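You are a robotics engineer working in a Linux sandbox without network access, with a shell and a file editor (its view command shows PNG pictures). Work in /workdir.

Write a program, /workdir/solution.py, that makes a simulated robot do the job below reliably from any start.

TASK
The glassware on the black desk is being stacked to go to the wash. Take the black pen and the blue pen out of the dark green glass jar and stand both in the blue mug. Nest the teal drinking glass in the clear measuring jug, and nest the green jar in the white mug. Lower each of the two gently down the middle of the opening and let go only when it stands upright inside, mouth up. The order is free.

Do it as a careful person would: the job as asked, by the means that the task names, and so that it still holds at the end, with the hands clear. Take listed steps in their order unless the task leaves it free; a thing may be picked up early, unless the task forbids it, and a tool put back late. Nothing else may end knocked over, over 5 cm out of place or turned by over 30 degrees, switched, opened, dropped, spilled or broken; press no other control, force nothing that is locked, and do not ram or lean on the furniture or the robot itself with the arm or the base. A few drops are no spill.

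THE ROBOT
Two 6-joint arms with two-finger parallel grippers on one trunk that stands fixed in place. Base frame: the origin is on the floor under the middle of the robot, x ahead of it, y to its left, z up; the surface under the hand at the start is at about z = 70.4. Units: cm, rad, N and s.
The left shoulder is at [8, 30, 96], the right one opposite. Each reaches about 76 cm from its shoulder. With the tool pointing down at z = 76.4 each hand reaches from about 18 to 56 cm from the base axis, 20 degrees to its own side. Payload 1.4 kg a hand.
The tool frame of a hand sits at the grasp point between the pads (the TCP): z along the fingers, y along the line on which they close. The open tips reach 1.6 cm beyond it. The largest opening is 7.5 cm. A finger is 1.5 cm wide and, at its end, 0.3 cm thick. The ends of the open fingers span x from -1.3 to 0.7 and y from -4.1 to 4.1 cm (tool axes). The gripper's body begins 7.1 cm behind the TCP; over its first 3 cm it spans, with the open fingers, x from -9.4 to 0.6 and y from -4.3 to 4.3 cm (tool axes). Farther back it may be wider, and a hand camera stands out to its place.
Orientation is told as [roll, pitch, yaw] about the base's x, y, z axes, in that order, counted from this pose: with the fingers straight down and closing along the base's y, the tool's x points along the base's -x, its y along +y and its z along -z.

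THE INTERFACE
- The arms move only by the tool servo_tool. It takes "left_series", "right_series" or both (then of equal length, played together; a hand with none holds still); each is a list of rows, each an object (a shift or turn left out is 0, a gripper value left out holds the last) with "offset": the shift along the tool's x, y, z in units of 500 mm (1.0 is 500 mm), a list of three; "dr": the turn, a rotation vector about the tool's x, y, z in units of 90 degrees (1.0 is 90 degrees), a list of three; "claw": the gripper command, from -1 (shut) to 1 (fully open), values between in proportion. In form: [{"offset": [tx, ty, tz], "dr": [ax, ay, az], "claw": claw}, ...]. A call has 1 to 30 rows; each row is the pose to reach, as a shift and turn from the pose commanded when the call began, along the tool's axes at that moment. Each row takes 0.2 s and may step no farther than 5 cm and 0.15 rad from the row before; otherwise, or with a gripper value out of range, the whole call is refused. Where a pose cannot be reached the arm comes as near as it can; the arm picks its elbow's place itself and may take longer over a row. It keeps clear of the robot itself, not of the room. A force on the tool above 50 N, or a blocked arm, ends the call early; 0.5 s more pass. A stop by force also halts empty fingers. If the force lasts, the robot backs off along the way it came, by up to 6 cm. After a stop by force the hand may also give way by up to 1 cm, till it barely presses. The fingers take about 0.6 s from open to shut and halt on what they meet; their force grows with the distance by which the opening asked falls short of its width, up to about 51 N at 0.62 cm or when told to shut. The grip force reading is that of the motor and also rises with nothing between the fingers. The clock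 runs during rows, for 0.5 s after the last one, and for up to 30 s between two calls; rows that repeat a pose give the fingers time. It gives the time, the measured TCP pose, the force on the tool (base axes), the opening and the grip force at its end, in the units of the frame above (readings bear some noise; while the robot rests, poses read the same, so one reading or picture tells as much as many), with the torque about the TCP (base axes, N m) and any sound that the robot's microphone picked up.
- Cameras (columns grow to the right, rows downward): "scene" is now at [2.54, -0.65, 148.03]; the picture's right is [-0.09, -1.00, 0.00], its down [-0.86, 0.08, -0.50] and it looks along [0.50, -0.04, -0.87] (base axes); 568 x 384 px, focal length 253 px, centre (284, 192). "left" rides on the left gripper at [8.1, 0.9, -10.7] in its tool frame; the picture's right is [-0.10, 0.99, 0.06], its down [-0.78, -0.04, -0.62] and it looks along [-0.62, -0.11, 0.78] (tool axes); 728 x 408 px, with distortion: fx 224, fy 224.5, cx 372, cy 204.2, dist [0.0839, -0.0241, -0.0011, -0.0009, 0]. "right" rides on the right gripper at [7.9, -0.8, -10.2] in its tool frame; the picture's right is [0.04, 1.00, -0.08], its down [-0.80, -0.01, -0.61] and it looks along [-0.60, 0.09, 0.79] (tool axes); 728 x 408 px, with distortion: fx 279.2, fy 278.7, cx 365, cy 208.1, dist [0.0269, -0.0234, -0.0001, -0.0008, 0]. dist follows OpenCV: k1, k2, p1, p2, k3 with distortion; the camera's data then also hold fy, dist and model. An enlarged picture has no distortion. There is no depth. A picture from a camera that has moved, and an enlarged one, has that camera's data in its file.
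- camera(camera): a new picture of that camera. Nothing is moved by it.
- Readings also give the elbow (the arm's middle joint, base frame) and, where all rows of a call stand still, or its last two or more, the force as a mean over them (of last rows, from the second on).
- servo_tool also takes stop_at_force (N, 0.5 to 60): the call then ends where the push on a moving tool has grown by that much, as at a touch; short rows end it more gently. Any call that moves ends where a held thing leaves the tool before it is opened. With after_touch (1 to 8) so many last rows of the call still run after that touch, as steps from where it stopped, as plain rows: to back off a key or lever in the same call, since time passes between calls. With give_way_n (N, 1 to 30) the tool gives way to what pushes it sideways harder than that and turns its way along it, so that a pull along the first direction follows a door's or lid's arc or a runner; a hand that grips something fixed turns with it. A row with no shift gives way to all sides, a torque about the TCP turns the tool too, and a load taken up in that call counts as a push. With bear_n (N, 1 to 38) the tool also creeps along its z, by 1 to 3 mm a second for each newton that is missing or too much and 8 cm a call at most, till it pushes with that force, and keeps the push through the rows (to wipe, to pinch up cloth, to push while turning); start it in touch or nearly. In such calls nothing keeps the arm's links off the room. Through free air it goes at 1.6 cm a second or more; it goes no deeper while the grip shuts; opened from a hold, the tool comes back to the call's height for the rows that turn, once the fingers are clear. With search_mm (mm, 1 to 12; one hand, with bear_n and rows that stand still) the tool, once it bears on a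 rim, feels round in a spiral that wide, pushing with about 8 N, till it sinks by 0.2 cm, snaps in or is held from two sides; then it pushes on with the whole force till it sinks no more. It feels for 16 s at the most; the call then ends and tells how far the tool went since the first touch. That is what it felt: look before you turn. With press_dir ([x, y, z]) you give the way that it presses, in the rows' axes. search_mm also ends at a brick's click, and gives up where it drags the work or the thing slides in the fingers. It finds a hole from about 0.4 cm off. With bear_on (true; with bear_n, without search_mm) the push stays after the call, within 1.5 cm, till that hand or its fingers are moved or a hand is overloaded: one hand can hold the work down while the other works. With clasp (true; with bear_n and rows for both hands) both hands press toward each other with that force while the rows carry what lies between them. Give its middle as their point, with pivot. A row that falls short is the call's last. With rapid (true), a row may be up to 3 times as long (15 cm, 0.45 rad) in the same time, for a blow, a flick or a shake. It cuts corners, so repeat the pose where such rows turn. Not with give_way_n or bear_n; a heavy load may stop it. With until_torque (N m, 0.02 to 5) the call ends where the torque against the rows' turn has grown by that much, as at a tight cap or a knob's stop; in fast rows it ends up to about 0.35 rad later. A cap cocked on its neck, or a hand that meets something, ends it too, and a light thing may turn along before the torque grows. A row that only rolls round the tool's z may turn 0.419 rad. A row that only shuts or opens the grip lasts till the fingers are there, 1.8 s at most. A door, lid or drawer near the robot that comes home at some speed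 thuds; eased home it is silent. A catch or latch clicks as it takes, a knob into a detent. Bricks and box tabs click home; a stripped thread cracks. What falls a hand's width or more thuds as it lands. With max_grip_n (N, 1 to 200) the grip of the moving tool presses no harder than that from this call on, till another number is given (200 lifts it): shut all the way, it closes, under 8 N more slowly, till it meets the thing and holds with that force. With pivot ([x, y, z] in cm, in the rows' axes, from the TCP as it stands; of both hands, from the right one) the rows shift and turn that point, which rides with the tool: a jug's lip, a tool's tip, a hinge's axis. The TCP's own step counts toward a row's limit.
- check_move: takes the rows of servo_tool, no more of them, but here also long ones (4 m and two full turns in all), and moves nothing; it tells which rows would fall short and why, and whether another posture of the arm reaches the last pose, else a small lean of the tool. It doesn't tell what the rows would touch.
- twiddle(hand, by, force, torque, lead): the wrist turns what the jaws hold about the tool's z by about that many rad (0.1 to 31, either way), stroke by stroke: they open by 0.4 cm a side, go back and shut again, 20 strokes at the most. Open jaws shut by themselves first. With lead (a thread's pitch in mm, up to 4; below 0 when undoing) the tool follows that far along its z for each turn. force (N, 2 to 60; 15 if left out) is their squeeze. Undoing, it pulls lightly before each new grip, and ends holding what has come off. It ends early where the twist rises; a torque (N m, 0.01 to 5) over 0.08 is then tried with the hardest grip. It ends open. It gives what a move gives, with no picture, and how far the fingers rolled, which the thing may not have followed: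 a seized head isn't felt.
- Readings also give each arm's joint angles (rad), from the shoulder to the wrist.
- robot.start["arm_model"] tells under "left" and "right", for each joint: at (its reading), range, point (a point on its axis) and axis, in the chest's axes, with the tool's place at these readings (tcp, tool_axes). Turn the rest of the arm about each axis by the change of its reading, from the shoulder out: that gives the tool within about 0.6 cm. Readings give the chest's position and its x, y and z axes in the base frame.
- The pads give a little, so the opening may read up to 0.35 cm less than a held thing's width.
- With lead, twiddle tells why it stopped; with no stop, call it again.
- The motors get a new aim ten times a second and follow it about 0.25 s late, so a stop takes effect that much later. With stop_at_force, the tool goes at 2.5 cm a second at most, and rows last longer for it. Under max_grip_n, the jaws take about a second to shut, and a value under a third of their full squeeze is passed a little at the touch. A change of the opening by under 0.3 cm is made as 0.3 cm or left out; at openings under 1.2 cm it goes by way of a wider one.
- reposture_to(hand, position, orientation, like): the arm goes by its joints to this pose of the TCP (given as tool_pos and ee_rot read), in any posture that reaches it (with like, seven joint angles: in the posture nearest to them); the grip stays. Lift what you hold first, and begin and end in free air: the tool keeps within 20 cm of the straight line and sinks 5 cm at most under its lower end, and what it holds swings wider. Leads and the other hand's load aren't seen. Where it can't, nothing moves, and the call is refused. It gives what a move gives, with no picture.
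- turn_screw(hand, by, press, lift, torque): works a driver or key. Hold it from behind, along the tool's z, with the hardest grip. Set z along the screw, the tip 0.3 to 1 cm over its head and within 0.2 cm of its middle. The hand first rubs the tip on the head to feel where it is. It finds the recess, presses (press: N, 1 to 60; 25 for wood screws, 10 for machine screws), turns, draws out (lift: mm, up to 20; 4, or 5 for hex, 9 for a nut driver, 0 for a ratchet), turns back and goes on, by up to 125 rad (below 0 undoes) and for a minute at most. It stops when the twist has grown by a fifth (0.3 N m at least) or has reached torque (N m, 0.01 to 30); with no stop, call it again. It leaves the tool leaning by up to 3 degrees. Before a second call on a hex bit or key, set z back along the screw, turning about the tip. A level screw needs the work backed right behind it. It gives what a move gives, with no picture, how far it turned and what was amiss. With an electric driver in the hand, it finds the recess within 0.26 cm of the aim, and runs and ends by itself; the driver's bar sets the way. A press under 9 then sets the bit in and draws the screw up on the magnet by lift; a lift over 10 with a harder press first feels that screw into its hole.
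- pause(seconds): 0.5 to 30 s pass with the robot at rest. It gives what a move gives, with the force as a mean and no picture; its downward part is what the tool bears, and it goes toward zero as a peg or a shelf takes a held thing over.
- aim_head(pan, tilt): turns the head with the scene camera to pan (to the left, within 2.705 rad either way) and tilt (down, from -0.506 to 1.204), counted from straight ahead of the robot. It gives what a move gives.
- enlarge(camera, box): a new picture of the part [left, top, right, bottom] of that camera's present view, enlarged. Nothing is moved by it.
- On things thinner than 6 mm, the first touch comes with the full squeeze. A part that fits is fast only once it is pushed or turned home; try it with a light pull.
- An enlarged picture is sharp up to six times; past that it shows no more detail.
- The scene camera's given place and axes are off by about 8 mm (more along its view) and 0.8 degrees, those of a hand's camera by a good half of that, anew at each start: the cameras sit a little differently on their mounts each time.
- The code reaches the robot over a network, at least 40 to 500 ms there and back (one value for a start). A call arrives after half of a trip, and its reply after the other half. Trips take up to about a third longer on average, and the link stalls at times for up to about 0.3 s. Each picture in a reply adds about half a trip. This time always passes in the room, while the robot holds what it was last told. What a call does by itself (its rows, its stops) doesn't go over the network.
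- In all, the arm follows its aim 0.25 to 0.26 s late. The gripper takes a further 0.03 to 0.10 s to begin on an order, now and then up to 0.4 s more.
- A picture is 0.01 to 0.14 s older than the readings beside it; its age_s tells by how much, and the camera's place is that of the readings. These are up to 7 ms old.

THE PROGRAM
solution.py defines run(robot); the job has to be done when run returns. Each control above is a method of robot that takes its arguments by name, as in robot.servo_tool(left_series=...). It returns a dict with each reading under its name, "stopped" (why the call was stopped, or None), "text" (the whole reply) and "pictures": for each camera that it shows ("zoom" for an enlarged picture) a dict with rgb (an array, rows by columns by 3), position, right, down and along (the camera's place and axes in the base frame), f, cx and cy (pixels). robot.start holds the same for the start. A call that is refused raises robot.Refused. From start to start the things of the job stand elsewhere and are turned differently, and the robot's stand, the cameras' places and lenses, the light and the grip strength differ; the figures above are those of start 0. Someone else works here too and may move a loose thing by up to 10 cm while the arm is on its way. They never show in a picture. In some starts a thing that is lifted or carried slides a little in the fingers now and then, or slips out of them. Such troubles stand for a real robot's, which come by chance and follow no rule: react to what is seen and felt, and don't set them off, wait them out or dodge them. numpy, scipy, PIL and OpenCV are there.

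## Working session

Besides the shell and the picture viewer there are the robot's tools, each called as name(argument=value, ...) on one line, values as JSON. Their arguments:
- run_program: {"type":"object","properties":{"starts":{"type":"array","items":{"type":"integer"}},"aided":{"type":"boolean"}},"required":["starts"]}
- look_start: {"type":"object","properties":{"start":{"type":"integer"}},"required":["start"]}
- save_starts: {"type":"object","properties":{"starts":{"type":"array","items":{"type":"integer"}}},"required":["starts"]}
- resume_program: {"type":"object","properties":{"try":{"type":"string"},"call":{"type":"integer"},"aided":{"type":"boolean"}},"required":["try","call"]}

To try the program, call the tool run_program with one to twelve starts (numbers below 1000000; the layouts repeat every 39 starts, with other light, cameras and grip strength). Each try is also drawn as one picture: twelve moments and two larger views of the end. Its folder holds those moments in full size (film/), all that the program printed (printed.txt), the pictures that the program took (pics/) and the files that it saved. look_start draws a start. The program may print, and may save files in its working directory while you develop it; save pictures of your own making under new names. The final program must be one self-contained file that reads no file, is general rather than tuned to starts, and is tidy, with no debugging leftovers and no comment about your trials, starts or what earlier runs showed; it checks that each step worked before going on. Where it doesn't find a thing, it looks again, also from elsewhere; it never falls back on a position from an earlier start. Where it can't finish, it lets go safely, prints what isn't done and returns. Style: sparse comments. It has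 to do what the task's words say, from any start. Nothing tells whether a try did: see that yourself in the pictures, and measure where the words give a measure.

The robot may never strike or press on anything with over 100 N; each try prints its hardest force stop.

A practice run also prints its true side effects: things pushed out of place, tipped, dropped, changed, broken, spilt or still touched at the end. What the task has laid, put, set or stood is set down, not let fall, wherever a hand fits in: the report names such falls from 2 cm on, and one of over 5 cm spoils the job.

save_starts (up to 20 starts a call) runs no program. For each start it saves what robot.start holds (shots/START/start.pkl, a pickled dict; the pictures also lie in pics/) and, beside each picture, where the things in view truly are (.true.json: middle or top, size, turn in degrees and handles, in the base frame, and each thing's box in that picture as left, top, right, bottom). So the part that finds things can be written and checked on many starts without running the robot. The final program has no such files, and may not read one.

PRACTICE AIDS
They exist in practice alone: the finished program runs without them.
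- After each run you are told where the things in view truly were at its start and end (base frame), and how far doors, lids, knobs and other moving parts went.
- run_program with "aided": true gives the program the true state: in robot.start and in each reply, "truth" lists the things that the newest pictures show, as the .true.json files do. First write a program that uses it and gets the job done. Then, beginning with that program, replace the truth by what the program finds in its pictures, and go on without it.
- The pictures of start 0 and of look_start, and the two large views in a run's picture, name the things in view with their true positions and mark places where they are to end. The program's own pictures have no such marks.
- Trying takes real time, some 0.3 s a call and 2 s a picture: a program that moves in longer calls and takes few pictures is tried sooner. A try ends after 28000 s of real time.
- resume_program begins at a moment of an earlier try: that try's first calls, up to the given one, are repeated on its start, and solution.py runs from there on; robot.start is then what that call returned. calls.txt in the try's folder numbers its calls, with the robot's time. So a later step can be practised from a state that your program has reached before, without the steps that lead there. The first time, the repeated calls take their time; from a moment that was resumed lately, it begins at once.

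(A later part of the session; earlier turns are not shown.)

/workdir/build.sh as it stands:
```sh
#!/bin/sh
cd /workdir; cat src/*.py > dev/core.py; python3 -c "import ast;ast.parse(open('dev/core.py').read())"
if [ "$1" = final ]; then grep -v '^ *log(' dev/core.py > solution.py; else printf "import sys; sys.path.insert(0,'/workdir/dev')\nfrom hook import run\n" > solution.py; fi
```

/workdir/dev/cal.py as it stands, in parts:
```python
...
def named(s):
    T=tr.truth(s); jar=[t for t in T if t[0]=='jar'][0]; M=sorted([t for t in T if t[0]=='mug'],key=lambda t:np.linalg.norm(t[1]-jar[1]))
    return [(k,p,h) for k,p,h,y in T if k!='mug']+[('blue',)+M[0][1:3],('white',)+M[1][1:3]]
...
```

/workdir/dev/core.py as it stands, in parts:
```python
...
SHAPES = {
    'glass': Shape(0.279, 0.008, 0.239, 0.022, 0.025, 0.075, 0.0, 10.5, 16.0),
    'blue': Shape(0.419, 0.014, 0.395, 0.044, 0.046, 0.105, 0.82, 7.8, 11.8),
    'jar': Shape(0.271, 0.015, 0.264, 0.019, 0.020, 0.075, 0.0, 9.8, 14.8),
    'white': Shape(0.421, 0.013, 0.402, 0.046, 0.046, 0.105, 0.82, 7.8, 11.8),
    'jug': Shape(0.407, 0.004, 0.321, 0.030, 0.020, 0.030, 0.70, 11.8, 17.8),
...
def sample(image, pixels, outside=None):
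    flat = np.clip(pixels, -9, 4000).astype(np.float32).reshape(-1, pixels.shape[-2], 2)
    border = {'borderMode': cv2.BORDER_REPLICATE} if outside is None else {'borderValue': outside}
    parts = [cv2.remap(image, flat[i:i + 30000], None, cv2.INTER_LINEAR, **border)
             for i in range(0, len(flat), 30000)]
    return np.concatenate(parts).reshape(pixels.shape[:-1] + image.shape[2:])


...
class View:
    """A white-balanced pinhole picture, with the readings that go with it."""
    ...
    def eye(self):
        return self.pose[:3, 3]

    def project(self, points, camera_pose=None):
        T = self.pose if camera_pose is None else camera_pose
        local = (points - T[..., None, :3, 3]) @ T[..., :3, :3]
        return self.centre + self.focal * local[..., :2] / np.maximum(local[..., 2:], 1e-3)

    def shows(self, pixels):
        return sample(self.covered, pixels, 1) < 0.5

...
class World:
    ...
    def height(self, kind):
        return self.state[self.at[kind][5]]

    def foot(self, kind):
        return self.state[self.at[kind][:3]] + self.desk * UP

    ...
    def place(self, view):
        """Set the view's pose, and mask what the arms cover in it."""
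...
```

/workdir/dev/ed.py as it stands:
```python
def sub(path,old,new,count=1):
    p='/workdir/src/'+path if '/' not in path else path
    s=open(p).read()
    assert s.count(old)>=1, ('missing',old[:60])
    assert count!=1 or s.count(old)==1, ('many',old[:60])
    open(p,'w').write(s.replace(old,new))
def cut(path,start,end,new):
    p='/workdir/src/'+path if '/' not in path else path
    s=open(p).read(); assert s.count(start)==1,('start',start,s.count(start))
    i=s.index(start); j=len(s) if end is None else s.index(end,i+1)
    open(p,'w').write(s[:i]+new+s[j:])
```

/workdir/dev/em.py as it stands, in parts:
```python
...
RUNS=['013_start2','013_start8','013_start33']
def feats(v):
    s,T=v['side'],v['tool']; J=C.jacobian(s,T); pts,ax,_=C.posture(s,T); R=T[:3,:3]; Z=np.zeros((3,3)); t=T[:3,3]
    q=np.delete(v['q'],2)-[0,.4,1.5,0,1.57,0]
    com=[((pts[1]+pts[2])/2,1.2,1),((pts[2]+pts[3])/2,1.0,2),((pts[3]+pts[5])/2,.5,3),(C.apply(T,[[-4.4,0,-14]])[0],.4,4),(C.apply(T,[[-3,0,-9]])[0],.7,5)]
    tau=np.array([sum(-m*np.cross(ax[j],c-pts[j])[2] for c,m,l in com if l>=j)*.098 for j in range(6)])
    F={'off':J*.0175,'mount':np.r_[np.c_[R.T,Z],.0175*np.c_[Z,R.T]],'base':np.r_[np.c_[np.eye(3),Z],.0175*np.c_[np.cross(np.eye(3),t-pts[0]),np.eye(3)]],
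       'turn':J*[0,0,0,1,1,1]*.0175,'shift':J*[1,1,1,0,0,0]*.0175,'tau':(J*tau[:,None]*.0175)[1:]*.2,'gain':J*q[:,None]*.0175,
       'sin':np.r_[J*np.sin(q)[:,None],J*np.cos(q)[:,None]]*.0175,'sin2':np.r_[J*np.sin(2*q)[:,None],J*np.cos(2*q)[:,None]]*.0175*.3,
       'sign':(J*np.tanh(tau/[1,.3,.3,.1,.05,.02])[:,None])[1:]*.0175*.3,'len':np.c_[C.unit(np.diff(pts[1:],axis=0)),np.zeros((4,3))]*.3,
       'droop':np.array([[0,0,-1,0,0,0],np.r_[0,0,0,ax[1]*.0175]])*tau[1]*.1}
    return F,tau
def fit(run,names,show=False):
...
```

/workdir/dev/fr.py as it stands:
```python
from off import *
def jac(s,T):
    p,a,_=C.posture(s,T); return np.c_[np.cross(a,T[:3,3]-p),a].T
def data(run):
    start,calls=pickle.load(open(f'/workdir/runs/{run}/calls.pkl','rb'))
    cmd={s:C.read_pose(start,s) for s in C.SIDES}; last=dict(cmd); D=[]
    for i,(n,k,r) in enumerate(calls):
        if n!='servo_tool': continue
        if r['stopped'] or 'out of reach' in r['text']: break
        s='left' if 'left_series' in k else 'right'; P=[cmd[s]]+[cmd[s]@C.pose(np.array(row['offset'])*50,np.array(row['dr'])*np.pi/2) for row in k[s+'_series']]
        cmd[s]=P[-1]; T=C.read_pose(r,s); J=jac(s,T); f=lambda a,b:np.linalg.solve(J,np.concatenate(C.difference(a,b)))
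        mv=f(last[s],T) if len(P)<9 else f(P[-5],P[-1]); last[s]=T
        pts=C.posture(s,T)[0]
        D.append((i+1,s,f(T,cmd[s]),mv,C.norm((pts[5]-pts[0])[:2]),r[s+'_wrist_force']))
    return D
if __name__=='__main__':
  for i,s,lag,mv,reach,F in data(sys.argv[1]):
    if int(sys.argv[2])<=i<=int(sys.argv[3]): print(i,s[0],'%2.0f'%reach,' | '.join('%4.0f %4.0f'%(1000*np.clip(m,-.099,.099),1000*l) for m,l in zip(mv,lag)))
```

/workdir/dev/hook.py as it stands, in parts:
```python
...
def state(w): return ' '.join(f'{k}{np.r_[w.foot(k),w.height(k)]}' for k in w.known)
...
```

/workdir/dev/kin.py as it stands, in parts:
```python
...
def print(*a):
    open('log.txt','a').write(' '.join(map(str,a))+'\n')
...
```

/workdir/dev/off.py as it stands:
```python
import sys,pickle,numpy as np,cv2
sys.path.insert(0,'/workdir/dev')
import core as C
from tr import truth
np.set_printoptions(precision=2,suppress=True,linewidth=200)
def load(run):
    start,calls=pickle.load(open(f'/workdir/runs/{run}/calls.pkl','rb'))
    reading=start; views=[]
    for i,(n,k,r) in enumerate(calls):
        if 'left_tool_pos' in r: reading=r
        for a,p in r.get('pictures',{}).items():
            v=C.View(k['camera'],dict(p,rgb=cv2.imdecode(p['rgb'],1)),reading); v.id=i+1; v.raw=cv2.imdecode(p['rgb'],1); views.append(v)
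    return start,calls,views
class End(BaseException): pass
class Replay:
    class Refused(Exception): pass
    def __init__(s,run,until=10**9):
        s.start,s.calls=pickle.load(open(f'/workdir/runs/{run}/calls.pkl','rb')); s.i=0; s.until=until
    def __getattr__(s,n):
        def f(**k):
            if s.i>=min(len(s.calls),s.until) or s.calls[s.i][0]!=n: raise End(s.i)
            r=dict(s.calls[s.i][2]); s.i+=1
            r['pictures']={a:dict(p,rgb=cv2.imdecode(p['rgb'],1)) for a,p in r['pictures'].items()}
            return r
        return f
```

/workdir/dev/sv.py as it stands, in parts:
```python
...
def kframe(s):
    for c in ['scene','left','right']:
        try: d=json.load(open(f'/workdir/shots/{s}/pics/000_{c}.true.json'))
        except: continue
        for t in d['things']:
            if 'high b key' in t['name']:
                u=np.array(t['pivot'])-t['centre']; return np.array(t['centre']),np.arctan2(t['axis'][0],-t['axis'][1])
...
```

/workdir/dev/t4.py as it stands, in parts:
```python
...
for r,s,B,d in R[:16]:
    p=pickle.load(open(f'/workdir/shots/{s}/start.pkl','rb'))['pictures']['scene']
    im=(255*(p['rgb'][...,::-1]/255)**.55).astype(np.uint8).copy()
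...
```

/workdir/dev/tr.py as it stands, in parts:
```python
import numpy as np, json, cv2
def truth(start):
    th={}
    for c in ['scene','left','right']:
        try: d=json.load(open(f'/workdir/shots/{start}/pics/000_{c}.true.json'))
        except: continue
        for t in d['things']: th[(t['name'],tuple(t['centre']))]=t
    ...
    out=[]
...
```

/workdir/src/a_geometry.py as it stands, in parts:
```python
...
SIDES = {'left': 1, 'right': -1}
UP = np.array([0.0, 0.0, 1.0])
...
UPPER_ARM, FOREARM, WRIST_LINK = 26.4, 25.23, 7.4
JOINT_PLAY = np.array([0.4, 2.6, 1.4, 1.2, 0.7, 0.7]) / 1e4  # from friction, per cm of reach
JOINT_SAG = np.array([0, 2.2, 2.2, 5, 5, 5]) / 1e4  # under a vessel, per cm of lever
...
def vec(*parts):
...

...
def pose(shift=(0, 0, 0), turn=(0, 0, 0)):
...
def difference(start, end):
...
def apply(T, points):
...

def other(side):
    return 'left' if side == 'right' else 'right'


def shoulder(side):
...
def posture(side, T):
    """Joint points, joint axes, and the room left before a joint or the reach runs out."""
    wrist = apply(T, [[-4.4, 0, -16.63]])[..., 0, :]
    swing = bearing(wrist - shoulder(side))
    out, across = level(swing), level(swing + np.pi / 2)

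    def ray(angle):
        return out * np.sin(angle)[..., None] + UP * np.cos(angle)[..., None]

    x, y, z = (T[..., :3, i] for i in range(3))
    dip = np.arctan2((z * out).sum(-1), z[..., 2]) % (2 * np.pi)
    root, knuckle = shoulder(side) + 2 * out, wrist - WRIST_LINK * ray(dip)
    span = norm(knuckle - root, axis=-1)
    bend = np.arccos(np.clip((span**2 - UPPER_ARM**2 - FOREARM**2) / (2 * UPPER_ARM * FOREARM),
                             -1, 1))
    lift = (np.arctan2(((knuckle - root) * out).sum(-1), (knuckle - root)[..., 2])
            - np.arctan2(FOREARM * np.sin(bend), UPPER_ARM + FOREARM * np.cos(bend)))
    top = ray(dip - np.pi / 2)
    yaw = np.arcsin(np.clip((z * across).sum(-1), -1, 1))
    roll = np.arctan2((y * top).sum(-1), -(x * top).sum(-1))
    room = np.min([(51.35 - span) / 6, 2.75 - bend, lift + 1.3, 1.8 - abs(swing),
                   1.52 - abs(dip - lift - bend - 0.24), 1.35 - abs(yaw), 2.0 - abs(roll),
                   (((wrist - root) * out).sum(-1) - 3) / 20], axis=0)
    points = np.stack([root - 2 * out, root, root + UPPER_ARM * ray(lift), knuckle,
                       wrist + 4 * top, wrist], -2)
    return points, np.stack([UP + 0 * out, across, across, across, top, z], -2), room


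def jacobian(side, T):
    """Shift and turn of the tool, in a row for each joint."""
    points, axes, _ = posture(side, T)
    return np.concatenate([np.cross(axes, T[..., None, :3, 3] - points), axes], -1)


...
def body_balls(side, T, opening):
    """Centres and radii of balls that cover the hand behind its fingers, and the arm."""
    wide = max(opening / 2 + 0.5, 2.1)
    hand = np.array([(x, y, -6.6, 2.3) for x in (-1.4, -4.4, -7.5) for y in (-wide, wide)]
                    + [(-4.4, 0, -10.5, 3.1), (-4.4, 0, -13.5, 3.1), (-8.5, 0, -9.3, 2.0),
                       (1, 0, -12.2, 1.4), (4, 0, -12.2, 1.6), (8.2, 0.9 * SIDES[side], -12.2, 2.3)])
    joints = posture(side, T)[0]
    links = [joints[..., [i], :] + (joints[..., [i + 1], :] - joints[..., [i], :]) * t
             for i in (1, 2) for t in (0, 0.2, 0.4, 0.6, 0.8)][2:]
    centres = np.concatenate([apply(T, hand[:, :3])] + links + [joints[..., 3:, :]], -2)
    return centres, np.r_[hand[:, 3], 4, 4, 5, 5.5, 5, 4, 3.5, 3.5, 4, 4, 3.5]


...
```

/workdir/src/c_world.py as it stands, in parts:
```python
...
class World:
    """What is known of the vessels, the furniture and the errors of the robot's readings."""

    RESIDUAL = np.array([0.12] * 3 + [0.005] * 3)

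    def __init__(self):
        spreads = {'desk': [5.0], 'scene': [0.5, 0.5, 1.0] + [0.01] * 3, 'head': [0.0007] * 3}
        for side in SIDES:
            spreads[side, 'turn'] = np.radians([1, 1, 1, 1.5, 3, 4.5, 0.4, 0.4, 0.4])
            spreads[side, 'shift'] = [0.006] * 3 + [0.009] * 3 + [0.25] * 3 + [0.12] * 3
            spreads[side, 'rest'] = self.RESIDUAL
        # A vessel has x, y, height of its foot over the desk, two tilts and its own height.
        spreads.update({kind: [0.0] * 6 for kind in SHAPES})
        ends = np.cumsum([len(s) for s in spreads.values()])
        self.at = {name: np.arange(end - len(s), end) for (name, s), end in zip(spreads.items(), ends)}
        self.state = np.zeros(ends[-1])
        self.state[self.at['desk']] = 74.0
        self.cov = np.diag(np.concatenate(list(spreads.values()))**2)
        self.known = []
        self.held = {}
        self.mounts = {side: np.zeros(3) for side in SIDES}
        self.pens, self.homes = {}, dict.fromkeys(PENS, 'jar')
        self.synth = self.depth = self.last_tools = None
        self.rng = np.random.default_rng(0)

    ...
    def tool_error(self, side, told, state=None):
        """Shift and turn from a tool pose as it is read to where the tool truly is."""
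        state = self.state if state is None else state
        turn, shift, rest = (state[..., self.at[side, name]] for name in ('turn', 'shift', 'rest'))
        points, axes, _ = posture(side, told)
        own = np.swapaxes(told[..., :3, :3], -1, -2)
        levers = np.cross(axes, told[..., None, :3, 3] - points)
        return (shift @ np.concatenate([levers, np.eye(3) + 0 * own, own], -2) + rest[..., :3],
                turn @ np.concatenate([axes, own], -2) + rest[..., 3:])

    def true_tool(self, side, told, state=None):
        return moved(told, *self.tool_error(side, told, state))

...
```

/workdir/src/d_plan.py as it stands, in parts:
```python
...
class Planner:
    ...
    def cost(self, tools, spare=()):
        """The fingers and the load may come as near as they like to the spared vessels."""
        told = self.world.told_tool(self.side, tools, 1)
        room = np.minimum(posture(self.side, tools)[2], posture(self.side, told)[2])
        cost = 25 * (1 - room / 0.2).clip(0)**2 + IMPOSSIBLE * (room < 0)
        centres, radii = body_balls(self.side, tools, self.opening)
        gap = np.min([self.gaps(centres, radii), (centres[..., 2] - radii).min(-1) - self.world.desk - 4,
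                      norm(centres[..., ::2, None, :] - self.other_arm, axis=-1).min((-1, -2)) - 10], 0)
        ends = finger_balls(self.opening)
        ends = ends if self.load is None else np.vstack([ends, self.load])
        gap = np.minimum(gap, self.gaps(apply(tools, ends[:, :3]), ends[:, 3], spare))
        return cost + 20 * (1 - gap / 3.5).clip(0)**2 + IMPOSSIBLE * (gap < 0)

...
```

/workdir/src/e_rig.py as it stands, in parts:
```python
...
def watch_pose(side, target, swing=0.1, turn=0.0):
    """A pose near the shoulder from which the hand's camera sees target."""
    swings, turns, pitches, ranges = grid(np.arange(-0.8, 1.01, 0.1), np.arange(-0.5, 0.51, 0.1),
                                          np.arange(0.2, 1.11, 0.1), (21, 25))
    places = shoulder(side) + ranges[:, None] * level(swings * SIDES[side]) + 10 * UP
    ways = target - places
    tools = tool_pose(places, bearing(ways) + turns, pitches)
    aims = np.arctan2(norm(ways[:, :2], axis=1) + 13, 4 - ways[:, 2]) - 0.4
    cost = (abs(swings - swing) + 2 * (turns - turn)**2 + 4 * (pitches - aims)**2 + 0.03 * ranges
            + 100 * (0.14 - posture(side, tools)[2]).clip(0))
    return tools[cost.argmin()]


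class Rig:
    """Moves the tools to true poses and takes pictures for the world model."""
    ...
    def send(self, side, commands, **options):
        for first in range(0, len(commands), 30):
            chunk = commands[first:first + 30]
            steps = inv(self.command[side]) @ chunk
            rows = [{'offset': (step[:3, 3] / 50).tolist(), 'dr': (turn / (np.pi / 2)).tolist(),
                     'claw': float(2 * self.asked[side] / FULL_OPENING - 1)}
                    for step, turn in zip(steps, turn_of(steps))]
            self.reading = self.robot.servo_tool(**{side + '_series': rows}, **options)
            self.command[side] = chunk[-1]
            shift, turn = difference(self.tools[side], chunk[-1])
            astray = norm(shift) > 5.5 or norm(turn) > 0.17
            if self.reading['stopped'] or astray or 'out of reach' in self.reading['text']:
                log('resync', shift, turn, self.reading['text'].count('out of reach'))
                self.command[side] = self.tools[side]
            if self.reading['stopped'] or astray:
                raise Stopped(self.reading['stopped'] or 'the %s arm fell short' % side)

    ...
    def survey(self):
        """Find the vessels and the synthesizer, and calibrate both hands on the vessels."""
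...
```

```bash
cd /workdir/dev; cat > ev.py <<'E'
from off import *
C.log=lambda *a:None
for run in ['013_start2','013_start8','013_start33']:
    rig=C.Rig(Replay(run))
    try: rig.survey()
    except End as e: print('end',e)
    w=rig.world; V=[v for v in pickle.load(open(f'ba_{run}.pkl','rb'))['views'] if v['n']>=22]
    E=np.array([w.true_tool(v['side'],v['tool'])@C.pose(-w.mounts[v['side']])@C.inv(v['tool'])@v['told'] for v in V]); B=np.array([v['true'] for v in V])
    pts=np.array([[0,0,0],[20,0,40],[-20,0,40],[0,15,40.]]); a,b=C.apply(B[:8],pts).reshape(-1,3),C.apply(E[:8],pts).reshape(-1,3)
    R=C.Rotation.align_vectors(b-b.mean(0),a-a.mean(0))[0].as_matrix(); G=np.eye(4); G[:3,:3]=R; G[:3,3]=b.mean(0)-R@a.mean(0)
    d,t=C.difference(E,G@B); reach=np.array([C.norm(v['tool'][:3,3]-C.shoulder(v['side'])) for v in V])
    for s in C.SIDES:
        m=(np.array([v['side'] for v in V])==s)&(reach>55); print(run,s,d[m].mean(0),d[m].std(0),np.degrees(t[m]).mean(0),np.degrees(t[m]).std(0))
E
python3 ev.py; python3 - <<'E'
from ed import *
sub('a_geometry.py','''"""Joint points, joint axes, and the room left before a joint or the reach runs out."""''','''"""Joint points, axes and angles, and the room left before a joint or the reach runs out."""''')
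sub('a_geometry.py',"    return points, np.stack([UP + 0 * out, across, across, across, top, z], -2), room",
"""    axes = np.stack([UP + 0 * out, across, across, across, top, z], -2)
    return Posture(points, axes, vec(swing, lift, bend - 1.5, dip - lift - bend, yaw, roll), room)""")
sub('a_geometry.py',"def other(side):","Posture = namedtuple('Posture', 'points axes angles room')\n\n\ndef other(side):")
sub('a_geometry.py',"    points, axes, _ = posture(side, T)\n","    points, axes = posture(side, T)[:2]\n")
sub('a_geometry.py',"posture(side, T)[0]","posture(side, T).points")
sub('d_plan.py',"posture(self.side, tools)[2], posture(self.side, told)[2]","posture(self.side, tools).room, posture(self.side, told).room")
sub('e_rig.py',"posture(side, tools)[2]","posture(side, tools).room")
cut('c_world.py',"            spreads[side, 'turn']","            spreads[side, 'rest']","""            spreads[side, 'offsets'] = np.radians([1, 0.8, 0.8, 2, 2.5, 4])
            spreads[side, 'gains'] = [0.005] * 6
            spreads[side, 'mount'] = [0.2] * 3 + [0.006] * 3
""")
sub('c_world.py',"RESIDUAL = np.array([0.12] * 3 + [0.005] * 3)","RESIDUAL = np.array([0.1] * 3 + [0.003] * 3)")
cut('c_world.py',"        turn, shift, rest = (state","    def true_tool(","""        offsets, gains, mount, rest = (state[..., self.at[side, name]]
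                                       for name in ('offsets', 'gains', 'mount', 'rest'))
        steps = offsets + gains * posture(side, told).angles
        error = np.einsum('...j,...jk->...k', steps, jacobian(side, told)) + rest
        return [error[..., part] + np.einsum('...jk,...k->...j', told[..., :3, :3], mount[..., part])
                for part in (slice(3), slice(3, 6))]

""")
sub('e_rig.py',"if self.reading['stopped'] or astray or 'out of reach' in self.reading['text']:","if self.reading['stopped'] or 'out of reach' in self.reading['text']:")
E
cd ..; sh build.sh; cd dev; python3 ev.py
```

```text
013_start2 left [-0.74 -0.23  0.68] [0.14 0.19 0.09] [ 0.59 -0.11 -0.19] [0.23 0.13 0.19]
013_start2 right [ 0.48 -0.31 -0.78] [0.2  0.13 0.19] [-0.74  0.48  0.74] [0.28 0.27 0.34]
013_start8 left [ 0.03  0.13 -0.12] [0.08 0.13 0.09] [ 0.76  0.1  -0.06] [0.16 0.25 0.25]
013_start8 right [-0.25  0.81 -0.42] [0.39 0.44 0.28] [-0.19  1.02  1.15] [0.51 0.14 0.13]
013_start33 left [-0.47  0.05  0.29] [0.18 0.17 0.11] [0.97 0.05 0.07] [0.21 0.23 0.21]
013_start33 right [ 0.09 -0.45  0.09] [0.16 0.05 0.05] [-0.37  0.54  0.35] [0.3  0.1  0.19]
013_start2 left [-0.78 -0.25 -0.38] [0.16 0.21 0.07] [ 0.54 -0.22 -0.19] [0.14 0.06 0.19]
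013_start2 right [ 0.18  0.11 -0.28] [0.23 0.18 0.18] [-0.74  0.36  0.11] [0.19 0.3  0.31]
013_start8 left [-0.05 -0.26 -0.14] [0.09 0.12 0.1 ] [ 0.76  0.35 -0.  ] [0.17 0.14 0.22]
013_start8 right [-0.1   0.53 -0.21] [0.11 0.18 0.24] [-0.25  0.68  0.6 ] [0.46 0.1  0.16]
013_start33 left [ 0.18  0.35 -0.14] [0.3  0.16 0.14] [0.93 0.01 0.06] [0.18 0.25 0.21]
013_start33 right [-0.19 -0.08 -0.33] [0.07 0.08 0.05] [-0.39  0.41  0.19] [0.23 0.11 0.19]
```

```bash
cd /workdir/dev; sed -i 's/pts,ax,_=C.posture(s,T)/pts,ax,ang,_=C.posture(s,T)/; s/q=np.delete(v\[.q.\],2)-\[0,.4,1.5,0,1.57,0\]/q=ang/' em.py; sed -i 's/p,a,_=C.posture/p,a,_,_=C.posture/' fr.py; python3 - <<'E'
from em import *
G=[]
for run in RUNS:
    V,r,x=fit(run,['off','mount','gain']); G.append(x[7:].reshape(2,-1)[:,12:]); print(G[-1].ravel())
print(np.mean(G,0))
from ed import *
g=np.mean(G,0).round(2)
sub('a_geometry.py',"JOINT_PLAY =","""JOINT_GAINS = {'left': np.radians(%s),  # true less read, per rad
               'right': np.radians(%s)}
JOINT_PLAY ="""%(g[0].tolist(),g[1].tolist()))
sub('c_world.py',"[0.005] * 6","[0.003] * 6")
sub('c_world.py',"""        self.state[self.at['desk']] = 74.0
""","""        self.state[self.at['desk']] = 74.0
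        for side in SIDES:
            self.state[self.at[side, 'gains']] = JOINT_GAINS[side]
""")
E
cd ..; sh build.sh; cd dev; python3 ev.py
```

```text
[-0.41  0.24 -0.06 -0.19 -0.40 -0.25 -0.37  0.26  0.02 -0.16 -0.20 -0.24]
[-0.26  0.36  0.02 -0.20 -0.37 -0.22 -0.16  0.15 -0.03 -0.27  0.04 -0.45]
[-0.27  0.26 -0.11 -0.17 -0.29 -0.23 -0.38  0.19 -0.16 -0.28 -0.44 -0.43]
[[-0.32  0.29 -0.05 -0.19 -0.36 -0.23]
 [-0.30  0.20 -0.05 -0.23 -0.20 -0.37]]
013_start2 left [-0.9  -0.48 -0.01] [0.17 0.17 0.05] [ 0.13 -0.54 -0.35] [0.06 0.05 0.14]
013_start2 right [ 0.26  0.18 -0.1 ] [0.24 0.19 0.15] [-0.35  0.03  0.04] [0.2  0.31 0.25]
013_start8 left [-0.1  -0.37  0.21] [0.1  0.11 0.08] [ 0.4  -0.05 -0.11] [0.12 0.11 0.14]
013_start8 right [-0.08  0.66  0.11] [0.21 0.12 0.2 ] [0.14 0.29 0.67] [0.36 0.17 0.13]
013_start33 left [0.1  0.16 0.26] [0.23 0.13 0.1 ] [ 0.46 -0.34 -0.02] [0.09 0.16 0.16]
013_start33 right [-0.21  0.07 -0.1 ] [0.04 0.06 0.03] [-0.1   0.09  0.2 ] [0.17 0.08 0.13]
```

```bash
cd /workdir/dev; cat > pc.py <<'E'
from off import *
ims=[]
for run in ['013_start2','013_start8','013_start33']:
    D=pickle.load(open(f'ba_{run}.pkl','rb')); w=D['w']; V=[v for v in D['views'] if v['n']>=22][:8]
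    pts=np.array([[0,0,0],[20,0,40],[-20,0,40],[0,15,40.]]); a,b=[C.apply(np.array([v[k] for v in V]),pts).reshape(-1,3) for k in('true','ekf')]
    R=C.Rotation.align_vectors(b-b.mean(0),a-a.mean(0))[0].as_matrix(); P=(D['P']-a.mean(0))@R.T+b.mean(0); size=w.desk/77.6
    P=C.apply(C.inv(w.synth),P)/size
    im=np.full((450,1500,3),255,np.uint8)
    for x in range(-20,61,10): cv2.line(im,(0,int(330-5*x)),(750,int(330-5*x)),(220,)*3); cv2.putText(im,str(x),(0,int(330-5*x)),0,.4,(0,0,0)); cv2.line(im,(750,int(400-5*x)),(1500,int(400-5*x)),(220,)*3); cv2.putText(im,str(x),(750,int(400-5*x)),0,.4,(0,0,0))
    for y in range(-100,41,10):
        for o in(0,750): cv2.line(im,(o+int(220-5*y),0),(o+int(220-5*y),450),(220,)*3); cv2.putText(im,str(y),(o+int(220-5*y),445),0,.4,(0,0,0))
    for x,y,z in P:
        if -105<y<43 and z>-2:
            c=cv2.applyColorMap(np.uint8([[np.clip(z*5,0,255)]]),2)[0,0].tolist(); cv2.circle(im,(int(220-5*y),int(330-5*x)),1,c,-1)
            c=cv2.applyColorMap(np.uint8([[np.clip(x*5+50,0,255)]]),2)[0,0].tolist(); cv2.circle(im,(int(970-5*y),int(400-5*z)),1,c,-1)
    for k in w.known:
        x,y,z=C.apply(C.inv(w.synth),[w.foot(k)])[0]/size; cv2.circle(im,(int(220-5*y),int(330-5*x)),int(5*C.SHAPES[k].mouth*w.height(k)/size),(0,0,0),1)
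    ims.append(im)
cv2.imwrite('../v/m.png',np.vstack(ims))
E
python3 pc.py
```

```text
(no output)
```

View /workdir/v/m.png

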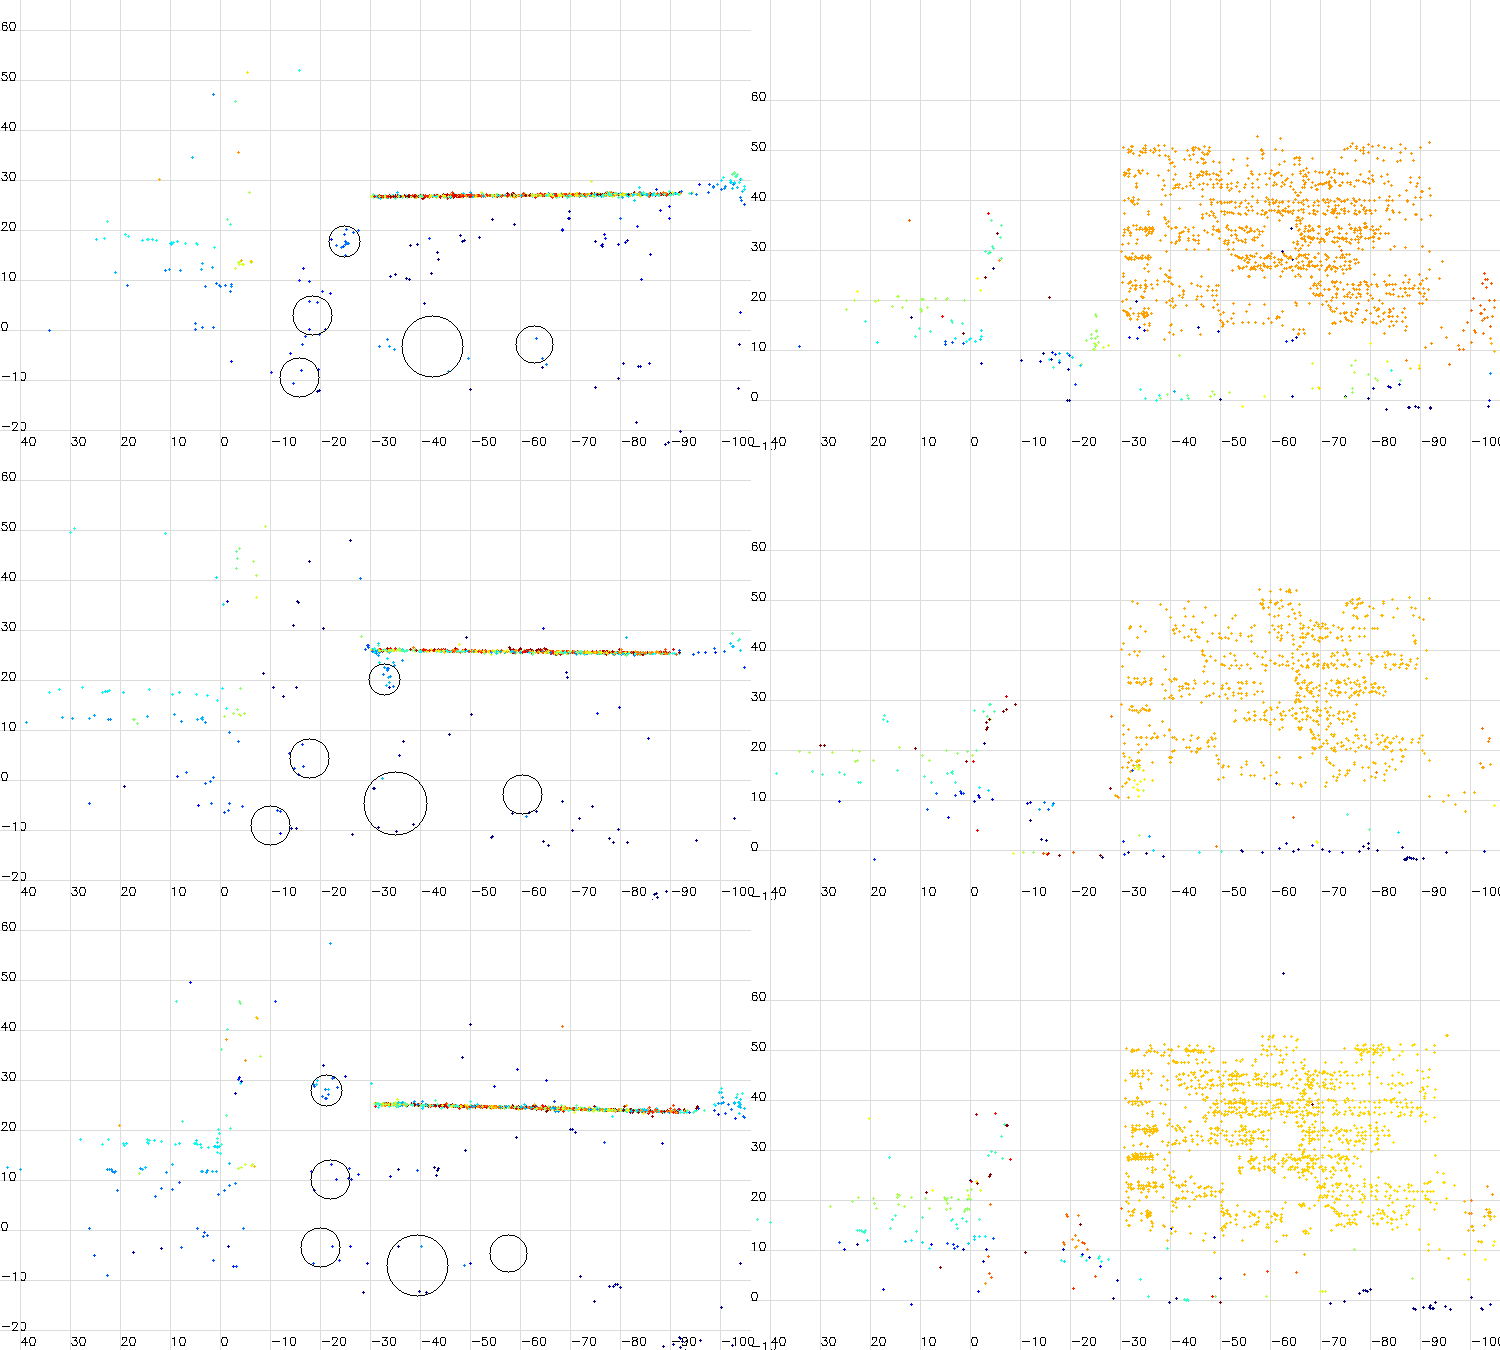

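```bash
cd /workdir/dev; python3 - <<'E'
from off import *
from sv import kframe
from cal import named
ims=[]
for s in range(39):
    try: K,yaw=kframe(s); desk=named(s)[0][1][2]
    except Exception as e: print(s,'-',end=' '); continue
    st=pickle.load(open(f'/workdir/shots/{s}/start.pkl','rb')); v=C.View('scene',st['pictures']['scene'],st)
    T=C.pose((K[0],K[1],desk),(0,0,yaw)); z,y=np.meshgrid(np.arange(60,0,-.5),np.arange(-15,-105,-.5),indexing='ij')
    im=C.sample(v.image,v.project(C.apply(T,C.vec(26.5,y,z).reshape(-1,3)*desk/77.6)).reshape(*y.shape,2),0)[...,::-1].clip(0,255).astype(np.uint8).copy()
    cv2.rectangle(im,(29,17),(155,94),(0,0,255)); cv2.putText(im,str(s),(2,115),0,.4,(0,255,255)); ims.append(im)
ims+=[0*ims[0]]*(-len(ims)%8); top=np.vstack([np.hstack(ims[i:i+8]) for i in range(0,len(ims),8)])
out=[]
for run in ['013_start2','013_start33']:
    D=pickle.load(open(f'ba_{run}.pkl','rb')); w=D['w']; size=w.desk/77.6; _,_,views=load(run); views={v.id:v for v in views}
    V=[v for v in D['views'] if v['n']>=22][:8]
    pts=np.array([[0,0,0],[20,0,40],[-20,0,40],[0,15,40.]]); a,b=[C.apply(np.array([v[k] for v in V]),pts).reshape(-1,3) for k in('true','ekf')]
    R=C.Rotation.align_vectors(b-b.mean(0),a-a.mean(0))[0].as_matrix(); G=np.eye(4); G[:3,:3]=R; G[:3,3]=b.mean(0)-R@a.mean(0)
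    P=C.apply(C.inv(w.synth)@G,D['P'])/size; P=P[(P[:,2]>16)&(P[:,1]<-31)&(P[:,1]>-90)&(abs(P[:,0]-26)<4)]; c=np.polyfit(P[:,1],P[:,0],1); print(c)
    z,y=np.meshgrid(np.arange(56,8,-.1),np.arange(-25,-97,-.1),indexing='ij'); X=C.apply(C.inv(G)@w.synth,C.vec(np.polyval(c,y),y,z).reshape(-1,3)*size); acc=0;n=0
    for d in D['views']:
        if d['n']<150: continue
        v=views[d['id']]; w.place(v); px=v.project(X,d['true']).reshape(*y.shape,2); m=v.shows(px)[...,None]; acc=acc+C.sample(v.image,px)*m; n=n+m
    im=(acc/np.maximum(n,1))[...,::-1].clip(0,255).astype(np.uint8).copy(); g=im.mean(2)
    for prof,ax in((np.median(g,0),y[0]),(np.median(g,1),z[:,0])):
        d=abs(np.diff(prof)); print([(round(float(ax[i]-.05),2),int(d[i])) for i in range(1,len(d)-1) if d[i]>=d[i-1] and d[i]>d[i+1] and d[i]>9 and (i<70 or i>len(d)-70)])
    out.append(im)
cv2.imwrite('../v/m.png',np.vstack([top,np.hstack(out)]))
E
```

```text
9 - 11 - 17 - 19 - 20 - 21 - 30 - [-0.01 26.4 ]Traceback (most recent call last):
  File "<stdin>", line 23, in <module>
  File "/workdir/dev/core.py", line 521, in place
    view.pose = self.camera(view, self.state)
                ~~~~~~~~~~~^^^^^^^^^^^^^^^^^^
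  File "/workdir/dev/core.py", line 503, in camera
    return (self.true_tool(view.camera, told, state) @ pose(-self.mounts[view.camera])
            ~~~~~~~~~~~~~~^^^^^^^^^^^^^^^^^^^^^^^^^^
  File "/workdir/dev/core.py", line 489, in true_tool
    return moved(told, *self.tool_error(side, told, state))
                        ~~~~~~~~~~~~~~~^^^^^^^^^^^^^^^^^^^
  File "/workdir/dev/core.py", line 481, in tool_error
    offsets, gains, mount, rest = (state[..., self.at[side, name]]
    ^^^^^^^^^^^^^^^^^^^^^^^^^^^
  File "/workdir/dev/core.py", line 481, in <genexpr>
    offsets, gains, mount, rest = (state[..., self.at[side, name]]
                                              ~~~~~~~^^^^^^^^^^^^
KeyError: ('right', 'offsets')
```

View /workdir/v/m.png

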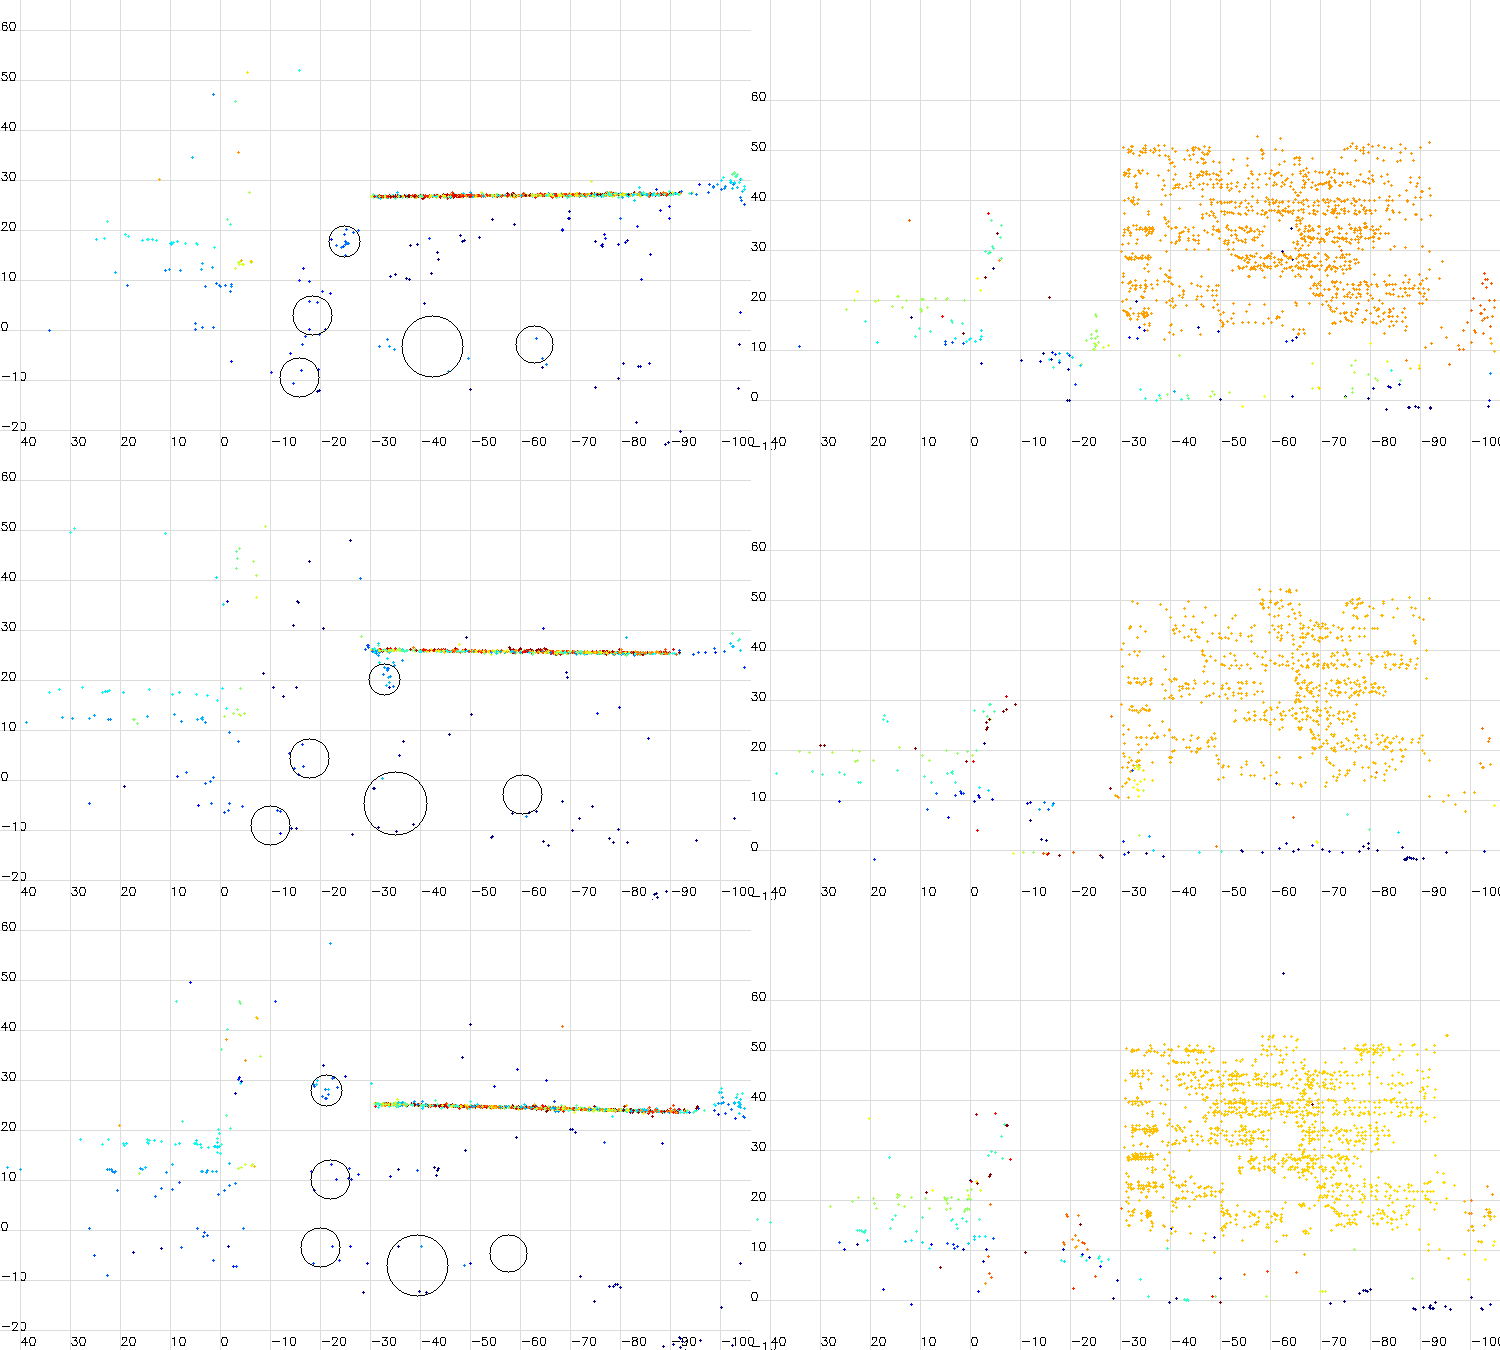

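```bash
cd /workdir/dev; python3 - <<'E'
from off import *
from sv import kframe
from cal import named
ims=[]
for s in range(39):
    try: K,yaw=kframe(s); desk=named(s)[0][1][2]
    except Exception as e: continue
    st=pickle.load(open(f'/workdir/shots/{s}/start.pkl','rb')); v=C.View('scene',st['pictures']['scene'],st)
    T=C.pose((K[0],K[1],desk),(0,0,yaw)); z,y=np.meshgrid(np.arange(60,0,-.5),np.arange(-15,-105,-.5),indexing='ij')
    im=C.sample(v.image,v.project(C.apply(T,C.vec(26.5,y,z).reshape(-1,3)*desk/77.6)).reshape(*y.shape,2),0)[...,::-1].clip(0,255).astype(np.uint8).copy()
    cv2.rectangle(im,(29,17),(155,94),(0,0,255)); cv2.putText(im,str(s),(2,115),0,.4,(0,255,255)); ims.append(im)
ims+=[0*ims[0]]*(-len(ims)%8); top=np.vstack([np.hstack(ims[i:i+8]) for i in range(0,len(ims),8)])
for run in ['013_start2','013_start8','013_start33']:
    D=pickle.load(open(f'ba_{run}.pkl','rb')); w=D['w']; size=w.desk/77.6; _,_,views=load(run); views={v.id:v for v in views}
    V=[v for v in D['views'] if v['n']>=22][:8]
    pts=np.array([[0,0,0],[20,0,40],[-20,0,40],[0,15,40.]]); a,b=[C.apply(np.array([v[k] for v in V]),pts).reshape(-1,3) for k in('true','ekf')]
    R=C.Rotation.align_vectors(b-b.mean(0),a-a.mean(0))[0].as_matrix(); G=np.eye(4); G[:3,:3]=R; G[:3,3]=b.mean(0)-R@a.mean(0)
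    P=C.apply(C.inv(w.synth)@G,D['P'])/size; P=P[(P[:,2]>16)&(P[:,1]<-31)&(P[:,1]>-90)&(abs(P[:,0]-26)<4)]; c=np.polyfit(P[:,1],P[:,0],1); print(c)
    z,y=np.meshgrid(np.arange(56,8,-.1),np.arange(-25,-97,-.1),indexing='ij'); X=C.apply(C.inv(G)@w.synth,C.vec(np.polyval(c,y),y,z).reshape(-1,3)*size); acc=0;n=0
    for d in D['views']:
        if d['n']<150: continue
        v=views[d['id']]; px=v.project(X,d['true']).reshape(*y.shape,2); m=v.shows(px)[...,None]; acc=acc+C.sample(v.image,px)*m; n=n+m
    g=(acc/np.maximum(n,1)).mean(2)
    for prof,ax in((np.median(g,0),y[0]),(np.median(g,1),z[:,0])):
        d=abs(np.diff(prof)); print([(round(float(ax[i]-.05),2),int(d[i])) for i in range(1,len(d)-1) if d[i]>=d[i-1] and d[i]>d[i+1] and d[i]>9 and (i<70 or i>len(d)-70)])
cv2.imwrite('../v/m.png',top)
E
```

```text
[-0.01 26.4 ]
[(-29.95, 24), (-92.65, 14), (-94.65, 10), (-94.95, 9)]
[(51.55, 14), (14.85, 12), (14.05, 14), (13.05, 19)]
[ 0.01 26.26]
[(-27.75, 25), (-30.15, 26), (-92.15, 20), (-92.35, 20), (-92.65, 9), (-94.35, 14)]
[(52.45, 17), (50.65, 26), (49.85, 10), (13.15, 11), (12.85, 9), (12.45, 39), (8.55, 9)]
[ 0.03 25.99]
[(-30.65, 23), (-93.55, 13)]
[(53.35, 13), (51.45, 17), (13.55, 14), (12.75, 23)]
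```

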